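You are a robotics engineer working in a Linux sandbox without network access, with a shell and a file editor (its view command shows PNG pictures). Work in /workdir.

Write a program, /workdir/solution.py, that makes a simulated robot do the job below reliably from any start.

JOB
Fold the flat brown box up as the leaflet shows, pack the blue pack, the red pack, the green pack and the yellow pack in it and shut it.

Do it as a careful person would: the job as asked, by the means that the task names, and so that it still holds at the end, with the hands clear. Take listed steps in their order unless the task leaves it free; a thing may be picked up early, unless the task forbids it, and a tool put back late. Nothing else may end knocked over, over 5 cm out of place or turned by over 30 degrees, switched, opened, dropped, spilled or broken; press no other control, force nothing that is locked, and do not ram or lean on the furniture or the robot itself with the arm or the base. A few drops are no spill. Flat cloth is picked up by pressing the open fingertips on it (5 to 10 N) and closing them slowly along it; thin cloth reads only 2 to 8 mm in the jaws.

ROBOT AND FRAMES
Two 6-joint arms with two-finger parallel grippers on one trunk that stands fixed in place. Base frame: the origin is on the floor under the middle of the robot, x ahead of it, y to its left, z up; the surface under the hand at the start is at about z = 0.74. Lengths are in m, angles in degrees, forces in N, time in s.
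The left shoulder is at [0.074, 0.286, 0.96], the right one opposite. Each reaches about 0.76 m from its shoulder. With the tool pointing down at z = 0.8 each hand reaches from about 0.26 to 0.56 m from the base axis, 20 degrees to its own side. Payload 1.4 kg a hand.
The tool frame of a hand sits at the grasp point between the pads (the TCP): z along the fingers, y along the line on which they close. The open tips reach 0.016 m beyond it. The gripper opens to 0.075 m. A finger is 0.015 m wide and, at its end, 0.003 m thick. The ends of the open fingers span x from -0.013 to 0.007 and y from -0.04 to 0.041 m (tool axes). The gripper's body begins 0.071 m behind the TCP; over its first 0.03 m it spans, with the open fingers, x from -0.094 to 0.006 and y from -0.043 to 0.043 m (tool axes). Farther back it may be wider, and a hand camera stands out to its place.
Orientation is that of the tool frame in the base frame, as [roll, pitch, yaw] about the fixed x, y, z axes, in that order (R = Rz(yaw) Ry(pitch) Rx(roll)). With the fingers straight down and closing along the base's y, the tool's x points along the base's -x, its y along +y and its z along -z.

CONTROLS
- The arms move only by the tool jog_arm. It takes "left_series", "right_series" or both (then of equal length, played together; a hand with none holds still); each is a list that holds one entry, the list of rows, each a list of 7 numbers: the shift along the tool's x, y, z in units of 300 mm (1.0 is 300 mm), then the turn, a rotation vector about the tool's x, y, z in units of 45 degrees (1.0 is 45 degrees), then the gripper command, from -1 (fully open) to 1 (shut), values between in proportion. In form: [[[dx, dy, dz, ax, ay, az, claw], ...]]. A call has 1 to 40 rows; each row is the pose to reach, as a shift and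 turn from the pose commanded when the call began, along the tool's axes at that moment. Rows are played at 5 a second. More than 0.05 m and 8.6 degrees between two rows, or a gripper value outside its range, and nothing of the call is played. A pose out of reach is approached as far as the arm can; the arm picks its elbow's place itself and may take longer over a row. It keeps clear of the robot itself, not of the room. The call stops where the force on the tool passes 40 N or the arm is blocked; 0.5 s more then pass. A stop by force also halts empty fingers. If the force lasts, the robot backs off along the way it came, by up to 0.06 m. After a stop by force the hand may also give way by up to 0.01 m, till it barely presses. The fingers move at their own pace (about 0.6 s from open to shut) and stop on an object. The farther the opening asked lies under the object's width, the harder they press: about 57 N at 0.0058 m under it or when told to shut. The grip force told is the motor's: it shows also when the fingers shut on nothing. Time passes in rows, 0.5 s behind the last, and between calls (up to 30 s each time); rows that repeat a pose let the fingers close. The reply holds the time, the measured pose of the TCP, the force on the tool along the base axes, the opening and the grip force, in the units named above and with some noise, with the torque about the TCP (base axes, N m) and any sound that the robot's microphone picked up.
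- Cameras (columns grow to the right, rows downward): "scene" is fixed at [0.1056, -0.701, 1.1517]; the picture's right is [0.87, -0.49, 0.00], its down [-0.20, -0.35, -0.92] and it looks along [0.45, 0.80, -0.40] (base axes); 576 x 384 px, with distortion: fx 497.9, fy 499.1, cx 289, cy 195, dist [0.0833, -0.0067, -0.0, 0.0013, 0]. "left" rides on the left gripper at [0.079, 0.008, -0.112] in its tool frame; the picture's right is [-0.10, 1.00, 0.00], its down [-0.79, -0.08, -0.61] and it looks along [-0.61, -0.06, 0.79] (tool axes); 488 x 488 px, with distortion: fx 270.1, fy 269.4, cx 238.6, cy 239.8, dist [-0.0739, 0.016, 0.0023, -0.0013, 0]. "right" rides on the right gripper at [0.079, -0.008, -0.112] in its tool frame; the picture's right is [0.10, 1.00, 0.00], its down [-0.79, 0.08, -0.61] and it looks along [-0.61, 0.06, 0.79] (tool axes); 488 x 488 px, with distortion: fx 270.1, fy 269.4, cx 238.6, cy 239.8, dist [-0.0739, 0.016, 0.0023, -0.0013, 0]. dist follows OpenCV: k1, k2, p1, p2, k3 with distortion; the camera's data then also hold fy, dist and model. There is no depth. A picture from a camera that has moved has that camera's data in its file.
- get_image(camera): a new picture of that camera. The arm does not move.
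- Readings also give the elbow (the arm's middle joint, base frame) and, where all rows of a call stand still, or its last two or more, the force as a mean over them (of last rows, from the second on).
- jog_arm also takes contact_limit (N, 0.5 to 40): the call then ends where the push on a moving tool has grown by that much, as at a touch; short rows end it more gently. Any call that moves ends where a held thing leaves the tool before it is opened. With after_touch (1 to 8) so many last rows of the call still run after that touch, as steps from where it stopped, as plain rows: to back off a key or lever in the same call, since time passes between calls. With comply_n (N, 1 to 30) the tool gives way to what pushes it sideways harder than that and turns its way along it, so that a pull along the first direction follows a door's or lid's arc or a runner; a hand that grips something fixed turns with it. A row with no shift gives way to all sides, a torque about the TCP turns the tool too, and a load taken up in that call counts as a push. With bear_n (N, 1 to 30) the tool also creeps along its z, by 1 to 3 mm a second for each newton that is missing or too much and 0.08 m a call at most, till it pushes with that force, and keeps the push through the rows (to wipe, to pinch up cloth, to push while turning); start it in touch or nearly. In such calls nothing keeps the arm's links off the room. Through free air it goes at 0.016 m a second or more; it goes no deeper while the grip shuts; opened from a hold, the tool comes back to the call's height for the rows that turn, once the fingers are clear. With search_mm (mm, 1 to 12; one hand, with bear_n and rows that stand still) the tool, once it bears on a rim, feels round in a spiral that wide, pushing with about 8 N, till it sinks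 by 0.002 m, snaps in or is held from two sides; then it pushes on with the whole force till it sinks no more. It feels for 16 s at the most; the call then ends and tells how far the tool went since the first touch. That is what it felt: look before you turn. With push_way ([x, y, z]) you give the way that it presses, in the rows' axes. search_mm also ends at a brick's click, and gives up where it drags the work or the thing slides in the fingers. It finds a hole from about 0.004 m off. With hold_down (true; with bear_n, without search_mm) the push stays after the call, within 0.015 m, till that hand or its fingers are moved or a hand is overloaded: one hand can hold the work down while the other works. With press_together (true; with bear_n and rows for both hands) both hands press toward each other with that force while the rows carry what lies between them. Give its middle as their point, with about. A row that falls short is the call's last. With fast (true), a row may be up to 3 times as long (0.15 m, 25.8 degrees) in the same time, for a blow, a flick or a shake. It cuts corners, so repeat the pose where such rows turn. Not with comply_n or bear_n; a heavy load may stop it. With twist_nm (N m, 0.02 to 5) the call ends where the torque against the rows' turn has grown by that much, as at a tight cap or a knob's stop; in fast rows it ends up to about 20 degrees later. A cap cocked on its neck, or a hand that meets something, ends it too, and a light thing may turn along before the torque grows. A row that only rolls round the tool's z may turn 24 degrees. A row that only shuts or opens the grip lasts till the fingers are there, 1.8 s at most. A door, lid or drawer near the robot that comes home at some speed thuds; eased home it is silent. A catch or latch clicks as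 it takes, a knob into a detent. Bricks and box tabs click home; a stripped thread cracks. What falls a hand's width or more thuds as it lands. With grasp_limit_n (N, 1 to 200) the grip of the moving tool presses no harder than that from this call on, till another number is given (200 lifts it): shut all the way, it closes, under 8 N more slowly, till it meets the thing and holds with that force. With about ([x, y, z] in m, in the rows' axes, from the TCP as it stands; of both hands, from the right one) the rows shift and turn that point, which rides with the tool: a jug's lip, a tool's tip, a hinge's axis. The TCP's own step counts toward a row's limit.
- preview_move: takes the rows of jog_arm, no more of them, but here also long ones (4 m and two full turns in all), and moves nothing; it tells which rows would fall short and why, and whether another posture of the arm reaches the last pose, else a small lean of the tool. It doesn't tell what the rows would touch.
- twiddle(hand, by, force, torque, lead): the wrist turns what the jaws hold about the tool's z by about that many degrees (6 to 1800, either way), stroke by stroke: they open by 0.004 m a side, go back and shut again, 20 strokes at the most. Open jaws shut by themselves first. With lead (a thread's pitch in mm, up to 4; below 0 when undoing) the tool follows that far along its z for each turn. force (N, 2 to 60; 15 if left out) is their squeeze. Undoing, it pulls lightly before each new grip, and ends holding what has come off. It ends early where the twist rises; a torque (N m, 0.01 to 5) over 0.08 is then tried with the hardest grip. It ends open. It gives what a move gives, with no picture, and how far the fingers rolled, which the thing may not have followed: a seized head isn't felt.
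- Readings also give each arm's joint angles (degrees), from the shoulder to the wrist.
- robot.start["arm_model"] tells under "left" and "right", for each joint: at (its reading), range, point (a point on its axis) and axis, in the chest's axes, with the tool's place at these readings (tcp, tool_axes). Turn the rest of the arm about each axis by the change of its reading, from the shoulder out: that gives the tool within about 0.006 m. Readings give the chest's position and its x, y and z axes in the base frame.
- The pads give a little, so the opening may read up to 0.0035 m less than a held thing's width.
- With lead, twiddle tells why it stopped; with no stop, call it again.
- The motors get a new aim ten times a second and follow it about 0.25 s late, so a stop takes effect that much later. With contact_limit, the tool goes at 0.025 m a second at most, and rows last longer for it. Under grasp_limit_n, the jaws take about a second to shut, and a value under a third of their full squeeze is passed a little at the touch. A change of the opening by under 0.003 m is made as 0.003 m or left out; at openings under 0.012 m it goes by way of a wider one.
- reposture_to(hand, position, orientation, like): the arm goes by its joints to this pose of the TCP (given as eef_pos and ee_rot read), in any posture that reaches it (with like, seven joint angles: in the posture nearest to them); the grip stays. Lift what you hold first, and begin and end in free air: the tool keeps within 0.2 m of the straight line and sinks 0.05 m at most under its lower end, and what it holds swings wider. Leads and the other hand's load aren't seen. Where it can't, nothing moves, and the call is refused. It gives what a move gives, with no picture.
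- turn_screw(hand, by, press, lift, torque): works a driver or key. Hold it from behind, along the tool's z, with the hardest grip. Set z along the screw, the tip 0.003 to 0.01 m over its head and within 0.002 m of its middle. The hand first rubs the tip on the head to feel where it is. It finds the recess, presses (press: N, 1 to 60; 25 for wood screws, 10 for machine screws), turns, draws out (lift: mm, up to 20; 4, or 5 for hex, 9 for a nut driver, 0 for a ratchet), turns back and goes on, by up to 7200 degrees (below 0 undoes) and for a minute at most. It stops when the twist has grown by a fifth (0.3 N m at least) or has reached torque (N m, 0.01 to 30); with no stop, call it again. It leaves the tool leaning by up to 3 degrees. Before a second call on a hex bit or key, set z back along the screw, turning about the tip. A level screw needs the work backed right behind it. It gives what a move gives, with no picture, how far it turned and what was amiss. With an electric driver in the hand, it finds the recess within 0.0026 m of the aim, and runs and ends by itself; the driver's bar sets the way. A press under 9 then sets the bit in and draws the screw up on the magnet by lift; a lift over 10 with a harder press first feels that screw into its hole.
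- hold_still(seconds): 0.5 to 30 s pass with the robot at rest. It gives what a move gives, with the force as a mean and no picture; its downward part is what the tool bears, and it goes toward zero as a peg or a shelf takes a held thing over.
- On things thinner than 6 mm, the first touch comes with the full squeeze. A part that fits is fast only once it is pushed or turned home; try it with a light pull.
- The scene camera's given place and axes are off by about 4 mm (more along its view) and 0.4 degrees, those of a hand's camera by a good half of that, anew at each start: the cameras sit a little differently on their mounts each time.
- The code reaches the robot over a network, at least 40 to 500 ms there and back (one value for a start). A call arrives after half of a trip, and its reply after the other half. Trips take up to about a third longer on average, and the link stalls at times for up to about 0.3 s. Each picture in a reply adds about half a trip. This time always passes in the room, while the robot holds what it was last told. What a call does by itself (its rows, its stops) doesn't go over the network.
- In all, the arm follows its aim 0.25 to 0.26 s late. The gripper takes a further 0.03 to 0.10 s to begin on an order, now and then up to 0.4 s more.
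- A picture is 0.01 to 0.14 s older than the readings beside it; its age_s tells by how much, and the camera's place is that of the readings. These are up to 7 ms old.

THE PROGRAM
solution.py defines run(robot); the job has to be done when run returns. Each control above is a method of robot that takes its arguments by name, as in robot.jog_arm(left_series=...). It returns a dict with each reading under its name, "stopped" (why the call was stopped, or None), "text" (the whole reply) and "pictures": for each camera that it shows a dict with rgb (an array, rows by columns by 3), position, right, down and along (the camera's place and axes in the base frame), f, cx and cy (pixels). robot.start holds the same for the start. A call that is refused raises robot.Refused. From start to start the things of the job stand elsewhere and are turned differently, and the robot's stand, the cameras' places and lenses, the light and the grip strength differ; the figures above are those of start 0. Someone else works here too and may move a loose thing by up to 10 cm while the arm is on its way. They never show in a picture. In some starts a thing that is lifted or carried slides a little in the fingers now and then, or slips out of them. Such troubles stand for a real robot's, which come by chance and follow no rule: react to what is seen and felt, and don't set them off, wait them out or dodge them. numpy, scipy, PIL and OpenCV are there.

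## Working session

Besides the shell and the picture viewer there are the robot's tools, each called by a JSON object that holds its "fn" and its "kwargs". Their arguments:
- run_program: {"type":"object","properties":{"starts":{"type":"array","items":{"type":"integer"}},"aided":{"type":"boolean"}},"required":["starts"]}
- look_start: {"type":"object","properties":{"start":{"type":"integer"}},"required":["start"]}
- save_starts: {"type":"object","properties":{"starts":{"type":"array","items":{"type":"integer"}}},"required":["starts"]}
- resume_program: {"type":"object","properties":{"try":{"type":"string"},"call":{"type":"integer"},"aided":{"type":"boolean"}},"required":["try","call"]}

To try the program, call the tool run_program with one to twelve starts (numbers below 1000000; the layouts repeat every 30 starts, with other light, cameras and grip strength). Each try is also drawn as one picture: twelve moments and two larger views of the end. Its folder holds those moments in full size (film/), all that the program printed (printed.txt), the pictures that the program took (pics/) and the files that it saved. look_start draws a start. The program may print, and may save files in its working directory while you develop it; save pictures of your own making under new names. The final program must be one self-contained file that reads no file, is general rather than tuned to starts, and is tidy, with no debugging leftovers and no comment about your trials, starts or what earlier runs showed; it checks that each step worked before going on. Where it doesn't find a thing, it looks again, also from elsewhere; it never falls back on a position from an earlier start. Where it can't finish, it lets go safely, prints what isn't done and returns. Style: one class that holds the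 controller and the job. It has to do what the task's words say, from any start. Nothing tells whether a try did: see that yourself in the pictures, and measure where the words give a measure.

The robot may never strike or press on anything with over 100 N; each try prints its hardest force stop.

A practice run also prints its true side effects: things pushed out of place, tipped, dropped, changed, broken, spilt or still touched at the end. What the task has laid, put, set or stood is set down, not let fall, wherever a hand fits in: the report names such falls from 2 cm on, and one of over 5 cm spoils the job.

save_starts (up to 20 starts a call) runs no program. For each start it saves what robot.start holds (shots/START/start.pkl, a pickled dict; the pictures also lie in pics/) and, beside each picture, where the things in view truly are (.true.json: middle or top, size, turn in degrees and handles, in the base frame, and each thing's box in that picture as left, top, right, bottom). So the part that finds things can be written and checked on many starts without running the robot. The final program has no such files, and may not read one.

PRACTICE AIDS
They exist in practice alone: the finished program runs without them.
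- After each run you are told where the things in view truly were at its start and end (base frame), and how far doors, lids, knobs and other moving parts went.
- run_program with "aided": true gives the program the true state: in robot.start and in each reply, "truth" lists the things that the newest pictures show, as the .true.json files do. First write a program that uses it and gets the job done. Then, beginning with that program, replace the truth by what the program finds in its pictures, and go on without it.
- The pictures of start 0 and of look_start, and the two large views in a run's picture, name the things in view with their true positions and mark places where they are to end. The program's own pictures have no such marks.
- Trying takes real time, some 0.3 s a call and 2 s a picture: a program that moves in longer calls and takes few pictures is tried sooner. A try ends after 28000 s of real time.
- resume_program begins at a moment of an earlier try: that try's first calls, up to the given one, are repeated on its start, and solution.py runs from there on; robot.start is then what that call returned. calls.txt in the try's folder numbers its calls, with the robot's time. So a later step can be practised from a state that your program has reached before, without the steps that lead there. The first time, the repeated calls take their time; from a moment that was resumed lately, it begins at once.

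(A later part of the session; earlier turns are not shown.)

```bash
cd /workdir; wc -l dev/core.py dev/devkit.py; cat dev/devkit.py; cat s; cat o
```

```text
 1380 dev/core.py
   81 dev/devkit.py
 1461 total
import sys,pickle,os,time,glob,json,copy
from core import *
np.set_printoptions(precision=4,suppress=True,linewidth=200)
def deg(a): return np.degrees(a).round(1)
def mm(a): return (np.asarray(a)*1e3).round(1)
def short(k): return ''.join(w[0] for w in k.split()).upper() if k!='lid' else 'LID'
class Dev(BoxPacker):
    n=0; truth={}; keep=True; spy=True; shares=None
    def call(self,control,**a):
        r=super().call(control,**a)
        if control!='preview_move': self.n+=1
        if r.get('truth'): self.truth={**self.truth,**{t['name'].replace('flat brown box ',''):dict(t,n=self.n) for t in r['truth']}}
        if control not in('get_image','preview_move'):
            extra=[l for l in r['text'].split('\n') if not l.startswith(('t:','left_','right_','chest','left joints allow','right joints allow'))]
            if extra or r['stopped']: print('  call',self.n,r['stopped'],extra)
        return r
    begin=None; until=None
    def skip(self,words):
        if self.begin and self.begin not in words: return True
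        self.begin=None
        if self.until and self.until in words: self.begin='never'; return True
        print('=====',words); return False
    def view(self,camera,picture=None):
        v=super().view(camera,picture)
        if self.keep: pickle.dump(dict(view={k:x for k,x in v.items() if k not in('card','dark','greyness','colour','bright')},state=self.state,doubt=self.doubt,truth=self.truth,n=self.n),open('view_%03d_%s.pkl'%(self.n,camera),'wb'))
        return v
    def mark(self,tag='',quiet=False):
        d={k:v for k,v in self.__dict__.items() if k!='robot'}; d['reading']={k:v for k,v in self.reading.items() if k not in('pictures','truth')}
        pickle.dump(d,open('mark_%03d.pkl'%self.n,'wb'))
        if not quiet: print('MARK',self.n,tag,'t',self.reading['t'])
    @classmethod
    def resume(cls,robot,run,n):
        s=cls.__new__(cls); s.__dict__.update(pickle.load(open(glob.glob('/workdir/runs/%s*/mark_%03d.pkl'%(run,n))[0],'rb'))); s.robot=robot; s.__dict__.setdefault('bent',set()); s.__dict__.setdefault('packs',{}); s.__dict__.setdefault('clicks',0); s.__dict__.setdefault('stowed',set()); return s
    def angles(self,*cams):
        n=self.n
        for c in cams: self.call('get_image',camera=c)
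        T={k:t for k,t in self.truth.items() if t['n']>n or not cams}; b=T.get('flat brown box')
        print('   ',self.n,'true',b and '%.3f %.3f %.0f %s'%(*b['centre'][:2],b['yaw'],b['tilt'] or ''),' '.join('%s %.0f'%(short(k),t['now']) for k,t in T.items() if 'now' in t and abs(t['now'])>4))
    def take_truth(self,pose=True):
        b=self.truth['flat brown box']
        if pose: self.state[BOX]=b['centre'][0],b['centre'][1],np.radians(b['yaw'])
        for k in FLAPS:
            if k in self.truth: self.state[FOLD[k]]=np.radians(self.truth[k]['now'])
    def est(self): print('    est',self.shares,self.state[BOX][:2].round(3),round((deg(self.state[BOX][2])+180)%360-180),' '.join('%s %.0f'%(short(k),self.fold(k)) for k in FLAPS if abs(self.fold(k))>4))
    def local(self,p): R,t=self.frames()['floor']; return mm((p-t)@R)
    def show(self,h,tag=''):
        p,R=self.pose(h); c,C=self.pose(h,self.joints[h])
        print(tag,self.n,h[0],'tip',self.local(p),'err',mm((p-c)@self.frames()['floor'][0]),'rot',deg(rotation_vector(R@C.T)),'F',self.force(h).round(),'w',mm(self.opening(h)),'N',self.reading[h+'_finger_force'])
    def note(self,h,tag):
        if tag=='miss': self.miss=round(h,2); return
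        if tag=='pack':
            c,R,size=self.packs[h]; t=self.truth.get(h+' pack'); print('   ',self.n,h,'miss',self.miss,c[:2],round(np.degrees(np.arctan2(R[1,0],R[0,0]))%180),size[2],t and ('true',t['centre'],t['yaw']%180,t['tilt'],'err',mm(c[:2]-t['centre'][:2]))); return
        if tag=='shares': self.shares=np.round(h,2); return
        if tag=='trouble': print('  TROUBLE',self.n,h); return
        if tag=='measured': self.angles(); self.est(); self.mark(quiet=True); return
        self.show(h,tag)
        if self.spy: self.angles(h)
    def _site(self,h,name):
        r=super().site(h,name); self.last_site=(self.local(r[0][0]),r[0][2:],r[1]); return r
    def draw(self,v,name=None):
        im=cv2.resize(v['rgb'][...,::-1],None,fx=2,fy=2,interpolation=cv2.INTER_CUBIC)
        px=self.edges(v,self.eye(v),self.state)[0]
        for p in px: cv2.circle(im,tuple(np.round((p*2+.5)*4).astype(int).tolist()),4,(0,0,255),-1,cv2.LINE_AA,2)
        if name: cv2.imwrite(name,im)
        return im
def offline(s,cls=Dev):
    from tr import start
    class R: Refused=KeyError
    r=R(); r.start=start(s%30); b=cls(r); b.keep=False; return b
def out(): sys.stdout=open('out.txt','w',buffering=1)

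def load_view(b,path):
    d=pickle.load(open(path,'rb')); v=d['view']; keep=b.keep; b.keep=False
    w=BoxPacker.view(b,'scene',v); w.update(v); b.keep=keep
    return w,d
def sheet(ims,cols=2,name='/workdir/v/a.png',scale=1):
    ims=[cv2.resize(i,None,fx=scale,fy=scale,interpolation=cv2.INTER_AREA) for i in ims]
    h=max(i.shape[0] for i in ims); w=max(i.shape[1] for i in ims)
    M=np.zeros((h*((len(ims)+cols-1)//cols),w*min(cols,len(ims)),3),'u1')
    for k,i in enumerate(ims): M[k//cols*h:k//cols*h+i.shape[0],k%cols*w:k%cols*w+i.shape[1]]=i
    cv2.imwrite(name,M)
#!/bin/bash
# short summary of the last N runs
cd /workdir; for d in $(ls -d runs/${1:-$(ls runs | tail -1 | cut -c1-3)}*); do echo "## $d"; grep -E "${2:-DONE|TROUBLE|Stopped|call }" $d/out.txt | sed -e 's/  */ /g' | cut -c1-${3:-150}; tail -4 $d/printed.txt; done
#!/bin/bash
for d in /workdir/runs/${1:-$(ls /workdir/runs | tail -1 | cut -c1-3)}*; do echo "#### $d"; cat $d/out.txt; tail -8 $d/printed.txt; done
```

```bash
cd /workdir; sed -n 1,420p dev/core.py
```

```text
"""Fold a flat mailer box, put four packs in it and shut its lid."""
import re
from functools import partial
from itertools import product

import cv2
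import numpy as np
from scipy.ndimage import map_coordinates
from scipy.optimize import least_squares
from scipy.spatial.transform import Rotation

HANDS = ('left', 'right')
TABLE = 0.74
CARD = 0.003
X, Y, Z = np.eye(3)

# The arm: its six moving joints, their stiffness (N m / rad), friction lag and play.
JOINTS = [0, 1, 3, 4, 5, 6]
STIFFNESS = np.array([80, 80, 80, 10, 10, 10.])
LAG = np.radians([.3, 1.1, .95, .7, .72, .65])
PLAY = np.radians([.17, .07, .07, .06, .07, .09])
TIP = 0.016
WIDE = 0.075


def mirrored(half):
    return half + [(-x, y) for x, y in reversed(half)]


# The blank, in mm: x across it, y towards the lid, the origin under the floor's middle.
# name: (panel it hangs on, way it points from its crease, the crease's distance, outline)
PANELS = {
    'floor': (None, None, None, mirrored([(96.5, -74), (96.5, 74)])),
    'front wall': ('floor', -Y, 74, mirrored([(96.5, -119), (96.5, -74)])),
    'wall top': ('front wall', -Y, 119, mirrored([(96, -126), (96, -119)])),
    'inner wall': ('wall top', -Y, 126, mirrored([(90.6, -167.3), (93.5, -126)])),
    'back wall': ('floor', Y, 74, mirrored([(96.5, 74), (96.5, 119)])),
    'lid': ('back wall', Y, 119, mirrored([(92, 119), (92, 257)])),
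    'lid flap': ('lid', Y, 257, mirrored([(87, 257), (75.7, 293.6)])),
}
for _side, _sign in (('left', -1), ('right', 1)):
    for _name, _parent, _way, _crease, _outline in (
            ('side', 'floor', _sign * X, 96.5,
             [(96.5, -70.7), (141.3, -70.7), (141.3, 70.7), (96.5, 70.7)]),
            ('front ear', _side + ' side', -Y, 70.7,
             [(99.5, -70.7), (99.5, -128), (129.5, -128), (139.3, -108.3), (139.3, -70.7)]),
            ('back ear', _side + ' side', Y, 70.7,
             [(99.5, 70.7), (139.3, 70.7), (139.3, 103.4), (129.5, 123.3), (99.5, 123.3)]),
            ('lid wing', 'lid', _sign * X, 92,
             [(92, 125), (102, 129), (111, 137), (120, 149), (128.8, 166), (128.8, 236), (92, 250.5)])):
        PANELS[_side + ' ' + _name] = (
            _parent, _way, _crease, [(_sign * x, y) for x, y in _outline][::_sign])
TABS = [[(a, -170.3), (b, -170.3), (b, -167), (a, -167)] for a, b in ((37, 70), (-70, -37))]
FLAPS = list(PANELS)[1:]
SIDES = ('left side', 'right side')
WINGS = ('left lid wing', 'right lid wing')
BACK_EARS = ('left back ear', 'right back ear')
FRONT_EARS = ('left front ear', 'right front ear')

# For flaps that are creased on the table: the crease's distance (mm), the flap's length (m), and
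# places along the crease (mm).
CREASES = {'lid flap': (257, .0366, (0, -30, 30)), 'inner wall': (122.5, .045, (-22,))}
for _side in HANDS:
    CREASES[_side + ' side'] = 96.5, .0448, (0, -25, 25, -50, 50)
    CREASES[_side + ' lid wing'] = 92, .0368, (200, 185, 215)

# An ear's sweeps: where one fingertip may stand and the path of the other (mm outwards and
# endwards on the floor, and the degrees by which the hand leans back so that its tip leads).
FIRST_SWEEP = ((41, 108),), ((115, 115, 2), (97, 116, 8), (82, 114, 14), (69, 105, 14), (60, 90, 14))
SECOND_SWEEP = ((29, 62), (26, 74), (26, 86)), (
    (84, 112, 8), (66, 99, 12), (58, 82, 14), (59, 66, 14), (65, 53, 14), (73, 45, 14), (84, 41, 14))

# name: (size in m, range of hue in degrees, saturation at its rim and within, place in the box in mm)
PACKS = {'blue': ((.096, .031, .031), (205, 240), (.14, .25), (30, -21)),
         'red': ((.096, .028, .028), (-15, 17), (.16, .25), (30, 29)),
         'green': ((.042, .032, .020), (70, 175), (.065, .14), (-55, -21)),
         'yellow': ((.042, .032, .018), (38, 58), (.16, .44), (-55, 29))}
CORNERS = np.array(list(product((-.5, .5), (-.5, .5), (0, 1))))
PACK_RIM = np.array(list(product(np.linspace(-.5, .5, 7), (-.5, 0, .5), (0,))))

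# What is estimated from the pictures, as places in one vector.
MOUNT = {'scene': slice(0, 6), 'left': slice(6, 12), 'right': slice(12, 18)}
OFFSET = {'left': slice(18, 24), 'right': slice(24, 30)}
SHIFT = {'left': slice(30, 33), 'right': slice(33, 36)}
BOX = slice(36, 39)
FOLD = {name: 39 + i for i, name in enumerate(FLAPS)}
SIZE = 39 + len(FLAPS)


class Trouble(Exception):
    """A step can't be done as planned."""


def give_up(reason):
    raise Trouble(reason)


def sin(degrees):
    return np.sin(np.radians(degrees))


def cos(degrees):
    return np.cos(np.radians(degrees))


def unit(v):
    return v / np.linalg.norm(v, axis=-1, keepdims=True)


def rotation(vector):
    return cv2.Rodrigues(np.asarray(vector, float))[0]


def turn(axis, degrees):
    return rotation(axis * np.radians(degrees))


def rotation_vector(matrix):
    return Rotation.from_matrix(matrix).as_rotvec()


def tool_axes(along, across):
    """The tool's axes for fingers that point along one way and close along another."""
    z = unit(along)
    y = unit(across - z * (across @ z))
    return np.c_[np.cross(y, z), y, z]


def project(picture, eye, points):
    """Pixels at which a camera with the pose eye sees points."""
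    seen = (points - eye[0]) @ eye[1]
    flat = np.clip(seen[..., :2] / np.maximum(seen[..., 2:], .005), -2, 2)
    x, y = flat[..., 0], flat[..., 1]
    k1, k2, p1, p2, _ = picture['dist']
    r2 = np.minimum(x * x + y * y, 3)
    gain = 1 + k1 * r2 + k2 * r2 * r2
    return np.stack([picture['f'] * (x * gain + 2 * p1 * x * y + p2 * (r2 + 2 * x * x)) + picture['cx'],
                     picture['fy'] * (y * gain + p1 * (r2 + 2 * y * y) + 2 * p2 * x * y) + picture['cy']], -1)


def sample(image, pixels, outside=0.):
    return map_coordinates(image, [pixels[..., 1], pixels[..., 0]], order=1, cval=outside)


def rim_points(outline, spacing=.005):
    """Points along an outline given in mm, with the outward normal at each."""
    corners = np.c_[np.array(outline) / 1000, np.full(len(outline), CARD / 2)]
    points, normals = [], []
    for a, b in zip(corners, np.roll(corners, -1, 0)):
        count = max(1, round(np.linalg.norm(b - a) / spacing))
        points += [a + (b - a) * (i + .5) / count for i in range(count)]
        normals += [np.cross(unit(b - a), Z)] * count
    return np.array(points), np.array(normals)


def hand_shape(opening):
    """Points on the underside of a hand, in tool axes from its fingertips."""
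    fingers = [(x, side * (opening / 2 + .002 + up / 5), -up)
               for up in np.arange(0, .06, .012) for x in (.006, -.006 - up) for side in (1, -1)]
    return np.array(fingers + list(product((-.094, -.05, .006), (-.043, 0, .043), (-.08,)))
                    + list(product((.06, .1), (-.02, .02), (-.115, -.14))))


RIMS = [(name, *rim_points(panel[3])) for name, panel in PANELS.items()]
RIMS += [('inner wall', *rim_points(tab)) for tab in TABS]
FINE_RIMS = {name: rim_points(panel[3], .001) for name, panel in PANELS.items()}


class BoxPacker:
    def __init__(self, robot):
        self.robot = robot
        self.reading = robot.start
        chest = np.array(robot.start['chest position'])
        self.arm, self.sent, self.aim, self.joints, self.lag = {}, {}, {}, {}, {}
        for hand in HANDS:
            model = robot.start['arm_model'][hand]
            axes = Rotation.from_matrix(np.array(model['tool_axes']).T).as_matrix()
            self.arm[hand] = dict(
                zero=np.radians(model['at'])[JOINTS], range=np.radians(model['range'])[JOINTS],
                points=np.array(model['point'])[JOINTS] + chest, axes=unit(np.array(model['axis'])[JOINTS]),
                tip=np.array(model['tcp']) + chest + TIP * axes[:, 2], tool=axes)
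        self.state = np.zeros(SIZE)
        spread = np.zeros(BOX.start)
        spread[MOUNT['scene']] = [.004, .004, .007, .008, .008, .008]
        for hand in HANDS:
            spread[MOUNT[hand]] = [.0025] * 3 + [.005] * 3
            spread[OFFSET[hand]] = [.015, .02, .02, .045, .03, .03]
            spread[SHIFT[hand]] = [.012, .006, .006]
            self.joints[hand] = self.read_joints(hand)
            self.lag[hand] = np.zeros(6)
            self.sent[hand] = self.joints[hand]
            self.aim[hand] = (WIDE, np.zeros(6))
        self.doubt = np.diag(spread ** 2)
        self.bent = set()
        self.packs, self.stowed = {}, set()
        self.clicks, self.station = 0, None

    def call(self, control, **arguments):
        try:
            reply = getattr(self.robot, control)(**arguments)
        except self.robot.Refused as refusal:
            raise Trouble(str(refusal)) from refusal
        self.clicks += sum(line.count('click') for line in reply['text'].split('\n') if line.startswith('heard'))
        if 'left_eef_pos' in reply:
            self.reading = reply
        return reply

    # ---------------------------------------------------------------- kinematics

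    def chain(self, hand, joints):
        """Fingertip place, tool axes, Jacobian and joint places of the ideal arm."""
        arm = self.arm[hand]
        spin, move, points, axes = np.eye(3), np.zeros(3), [], []
        for point, axis, angle in zip(arm['points'], arm['axes'], joints - arm['zero']):
            points.append(spin @ point + move)
            axes.append(spin @ axis)
            spin = spin @ rotation(axis * angle)
            move = points[-1] - spin @ point
        tip, points, axes = spin @ arm['tip'] + move, np.array(points), np.array(axes)
        return tip, spin @ arm['tool'], np.r_[np.cross(axes, tip - points).T, axes.T], points

    def solve(self, hand, tip, axes, joints):
        """Joint angles of the ideal arm for a pose, or None where it is out of reach."""
        weight = np.array([1, 1, 1, .2, .2, .2])
        for _ in range(25):
            place, tool, jacobian, _ = self.chain(hand, joints)
            error = np.r_[tip - place, rotation_vector(axes @ tool.T)] * weight
            if np.abs(error).max() < 2e-5:
                return joints
            jacobian = jacobian * weight[:, None]
            step = np.linalg.solve(jacobian.T @ jacobian + 1e-5 * np.eye(6), jacobian.T @ error)
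            joints = joints + step * min(1, .5 / np.abs(step).max())
        return None

    def read_joints(self, hand):
        axes = Rotation.from_euler('xyz', self.reading[hand + '_ee_rot'], degrees=True).as_matrix()
        rough = np.radians(self.reading[hand + '_joint angles'])[JOINTS]
        fine = self.solve(hand, np.array(self.reading[hand + '_eef_pos']) + TIP * axes[:, 2], axes, rough)
        return rough if fine is None else fine

    def pose(self, hand, joints=None):
        """Where the fingertips truly are at these joint readings (the present ones if left out)."""
        if joints is None:
            joints = self.read_joints(hand) - PLAY * self.lag[hand] / LAG
        tip, axes, _, _ = self.chain(hand, joints + self.state[OFFSET[hand]])
        return tip + self.state[SHIFT[hand]], axes

    def posture(self, hand, tip, axes, near=None, margin=0.):
        """Joint readings at which the fingertips truly take a pose, or None."""
        offset, limits = self.state[OFFSET[hand]], self.arm[hand]['range']
        if near is None:
            away = tip - .18 * axes[:, 2] - self.arm[hand]['points'][0]
            near = np.r_[-np.arctan2(away[1], away[0]), np.radians([40, 90, 45, 90, 0])]
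            tool = self.chain(hand, near + offset)[1]
            left_over = rotation_vector(tool.T @ axes)
            near[5] = -2 * np.arctan2(*Rotation.from_rotvec(left_over).as_quat()[2:]) * (
                self.arm[hand]['axes'][5] @ -self.arm[hand]['tool'][:, 2])
        joints = self.solve(hand, tip - self.state[SHIFT[hand]], axes, near + offset)
        if joints is None:
            return None
        joints = (joints - offset + np.pi) % (2 * np.pi) - np.pi
        return joints if min(np.minimum(joints - limits[:, 0], limits[:, 1] - joints)) > margin else None

    def reach(self, hand, tip, axes, near=None):
        """Joint readings for a pose; at the end of its reach the hand leans out a little."""
        away = unit((tip - self.arm[hand]['points'][0]) * [1, 1, 0])
        for lean in range(13):
            joints = self.posture(hand, tip, turn(np.cross(away, Z), lean) @ axes, near, .03 if lean < 12 else -.1)
            if joints is not None:
                return joints
        raise Trouble('the %s hand does not reach %s' % (hand, tip.round(3)))

    def opening(self, hand):
        return self.reading[hand + '_opening']

    def force(self, hand):
        return np.array(self.reading.get(hand + '_mean force', self.reading[hand + '_contact_force']))

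    # ---------------------------------------------------------------- motion

    def plan(self, hand, ways, counts):
        """Joint readings, openings and loads along straight lines through waypoints.

        A waypoint is (tip, axes, opening, load); None keeps a part as it is. The load is the
        force that the hand is to exert, or that force with its torque about the fingertips.
        """
        joints, steps = self.joints[hand], []
        for (a, b), count in zip(zip(ways, ways[1:]), counts):
            swing = rotation_vector(a[1].T @ b[1])
            for part in np.arange(1, count + 1) / count:
                joints = self.reach(hand, a[0] + (b[0] - a[0]) * part, a[1] @ rotation(swing * part), joints)
                steps.append((joints, b[2], a[3] + (b[3] - a[3]) * part))
        return steps

    def move(self, left=None, right=None, step=.02, degrees=5, hold=0, **options):
        ways = {}
        for hand, given in zip(HANDS, (left, right)):
            if given is not None:
                ways[hand] = [(*self.pose(hand, self.joints[hand]), *self.aim[hand])]
                for way in given if isinstance(given, list) else [given]:
                    way = [old if new is None else new for old, new in zip(ways[hand][-1], (*way, None, None, None))]
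                    ways[hand].append((*way[:3], np.r_[way[3], 0, 0, 0][:6]))
        counts = np.ceil(np.max([[max(np.linalg.norm(b[0] - a[0]) / step, np.linalg.norm(b[3] - a[3]) / 4, .1,
                                      np.degrees(np.linalg.norm(rotation_vector(a[1].T @ b[1]))) / degrees)
                                  for a, b in zip(way, way[1:])] for way in ways.values()], 0)).astype(int)
        return self.play({hand: self.plan(hand, way, counts) for hand, way in ways.items()}, hold, **options)

    def play(self, steps, hold=0, carrying=False, **options):
        """Command the steps, each led by what friction and the load take away from it."""
        orders = [{} for _ in range(len(next(iter(steps.values()))) + hold)]
        for hand, path in steps.items():
            limits = self.arm[hand]['range']
            for order, (joints, opening, load) in zip(orders, path + path[-1:] * hold):
                self.lag[hand] = np.clip(self.lag[hand] + 6 * (joints - self.joints[hand]), -LAG, LAG)
                self.joints[hand], self.aim[hand] = joints, (opening, load)
                lead = self.lag[hand] * (1 + PLAY / LAG) + self.chain(hand, joints)[2].T @ load / STIFFNESS
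                order[hand] = np.clip(joints + lead, limits[:, 0] + .01, limits[:, 1] - .01), opening
        while orders:
            done, reply = self.send(orders, options)
            orders = orders[done:]
            if reply['stopped'] or 'out of reach' in reply['text']:
                for hand in steps:
                    self.sent[hand] = self.read_joints(hand)
                if carrying or 'left the tool' not in (reply['stopped'] or ''):
                    for hand in steps:
                        self.joints[hand], self.lag[hand] = self.sent[hand], np.zeros(6)
                        self.aim[hand] = self.aim[hand][0], np.zeros(6)
                    raise Trouble('a move was cut short: %s' % (reply['stopped'] or 'out of reach'))
        for hand in steps:
            if not self.aim[hand][1].any():
                read = self.read_joints(hand)
                self.lag[hand] = np.clip(self.sent[hand] - read, -LAG, LAG)
                self.joints[hand] = read - PLAY * self.lag[hand] / LAG

    def send(self, orders, options):
        """Send as many of the orders as one call takes. Tells how many were played, with the reply."""
        origin = {hand: self.grasp_point(hand, self.sent[hand]) for hand in orders[0]}
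        rows, ends = {hand: [] for hand in origin}, [0]
        for order in orders:
            size = 1e-6
            for hand, (joints, _) in order.items():
                a, b = self.grasp_point(hand, self.sent[hand]), self.grasp_point(hand, joints)
                size = max(size, np.linalg.norm(b[0] - a[0]) / .045,
                           np.linalg.norm(rotation_vector(a[1].T @ b[1])) / .138)
            parts = int(np.ceil(size / (2.5 if options.get('fast') else 1)))
            if ends[-1] + parts > 40:
                break
            ends.append(ends[-1] + parts)
            for hand, (joints, opening) in order.items():
                start, axes = origin[hand]
                for between in np.linspace(self.sent[hand], joints, parts + 1)[1:]:
                    place, tool = self.grasp_point(hand, between)
                    rows[hand].append(np.r_[(place - start) @ axes / .3, rotation_vector(axes.T @ tool) / (np.pi / 4),
                                            np.clip(1 - 2 * opening / WIDE, -1, 1)].tolist())
                self.sent[hand] = joints
        reply = self.call('jog_arm', **{hand + '_series': [rows[hand]] for hand in rows}, **options)
        row = re.search(r'in row (\d+)', reply['stopped'] or '')
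        return max(1, np.searchsorted(ends, int(row[1])) - 1) if row else len(ends) - 1, reply

    def grasp_point(self, hand, joints):
        tip, axes, _, _ = self.chain(hand, joints)
        return tip - TIP * axes[:, 2], axes

    def swing(self, hand, tip, axes, opening=None, hold=0):
        """Go to a pose through free air, by the joints."""
        goal, start = self.reach(hand, tip, axes), self.joints[hand]
        count = int(np.abs((goal - start) * [1.5, 1.5, 1.5, 1, 1, .5]).max() / .12) + 1
        opening = self.aim[hand][0] if opening is None else opening
        parts = np.arange(1, count + 1) / count
        self.play({hand: [(start + (goal - start) * part, opening, np.zeros(6)) for part in parts]},
                  hold, fast=True)

    def withdraw(self, hand):
        """Let go of whatever the hand holds or presses on, and lift it clear."""
        tip = self.pose(hand, self.joints[hand])[0]
        if tip[2] < TABLE + .07:
            loose = min(self.opening(hand) + .015, WIDE)
            self.move(**{hand: [(tip + Z * .006, None, loose, np.zeros(3)), (None,), (None,),
                                (tip * [1, 1, 0] + Z * (TABLE + .08),), (None, None, WIDE)]}, hold=2)

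    def attempt(self, action, hand, *arguments):
        """Do an action; where it is cut short, get the hand clear. Tells whether it ran to its end."""
        try:
            action(hand, *arguments)
            return True
        except Trouble as trouble:
            self.note(trouble, 'trouble')
            self.withdraw(hand)
            return False

    # ---------------------------------------------------------------- the box as a model

    def frames(self, state=None):
        """For each panel, the turn and shift that take it from the flat blank to where it is."""
        state = self.state if state is None else state
        x, y, yaw = state[BOX]
        frames = {'floor': (rotation(Z * yaw), np.array([x, y, TABLE]))}
        for name in FLAPS:
            parent, way, crease, _ = PANELS[name]
            pivot = way * crease / 1000 + Z * CARD / 2
            fold = rotation(np.cross(way, Z) * state[FOLD[name]])
            spin, move = frames[parent]
            frames[name] = (spin @ fold, spin @ (pivot - fold @ pivot) + move)
        return frames

    def at(self, x, y, z=0., panel='floor'):
        """The place of a point given in mm on a panel of the flat blank."""
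        spin, move = self.frames()[panel]
        return spin @ np.array([x, y, z]) / 1000 + move

    def way(self, direction):
        return rotation(Z * self.state[BOX][2]) @ direction

    def fold(self, name):
        """A flap's angle in degrees; the inner wall's takes in the narrow wall top's."""
        return np.degrees(self.state[FOLD[name]] + (self.state[FOLD['wall top']] if name == 'inner wall' else 0))

    # ---------------------------------------------------------------- seeing

    def view(self, camera, picture=None):
```

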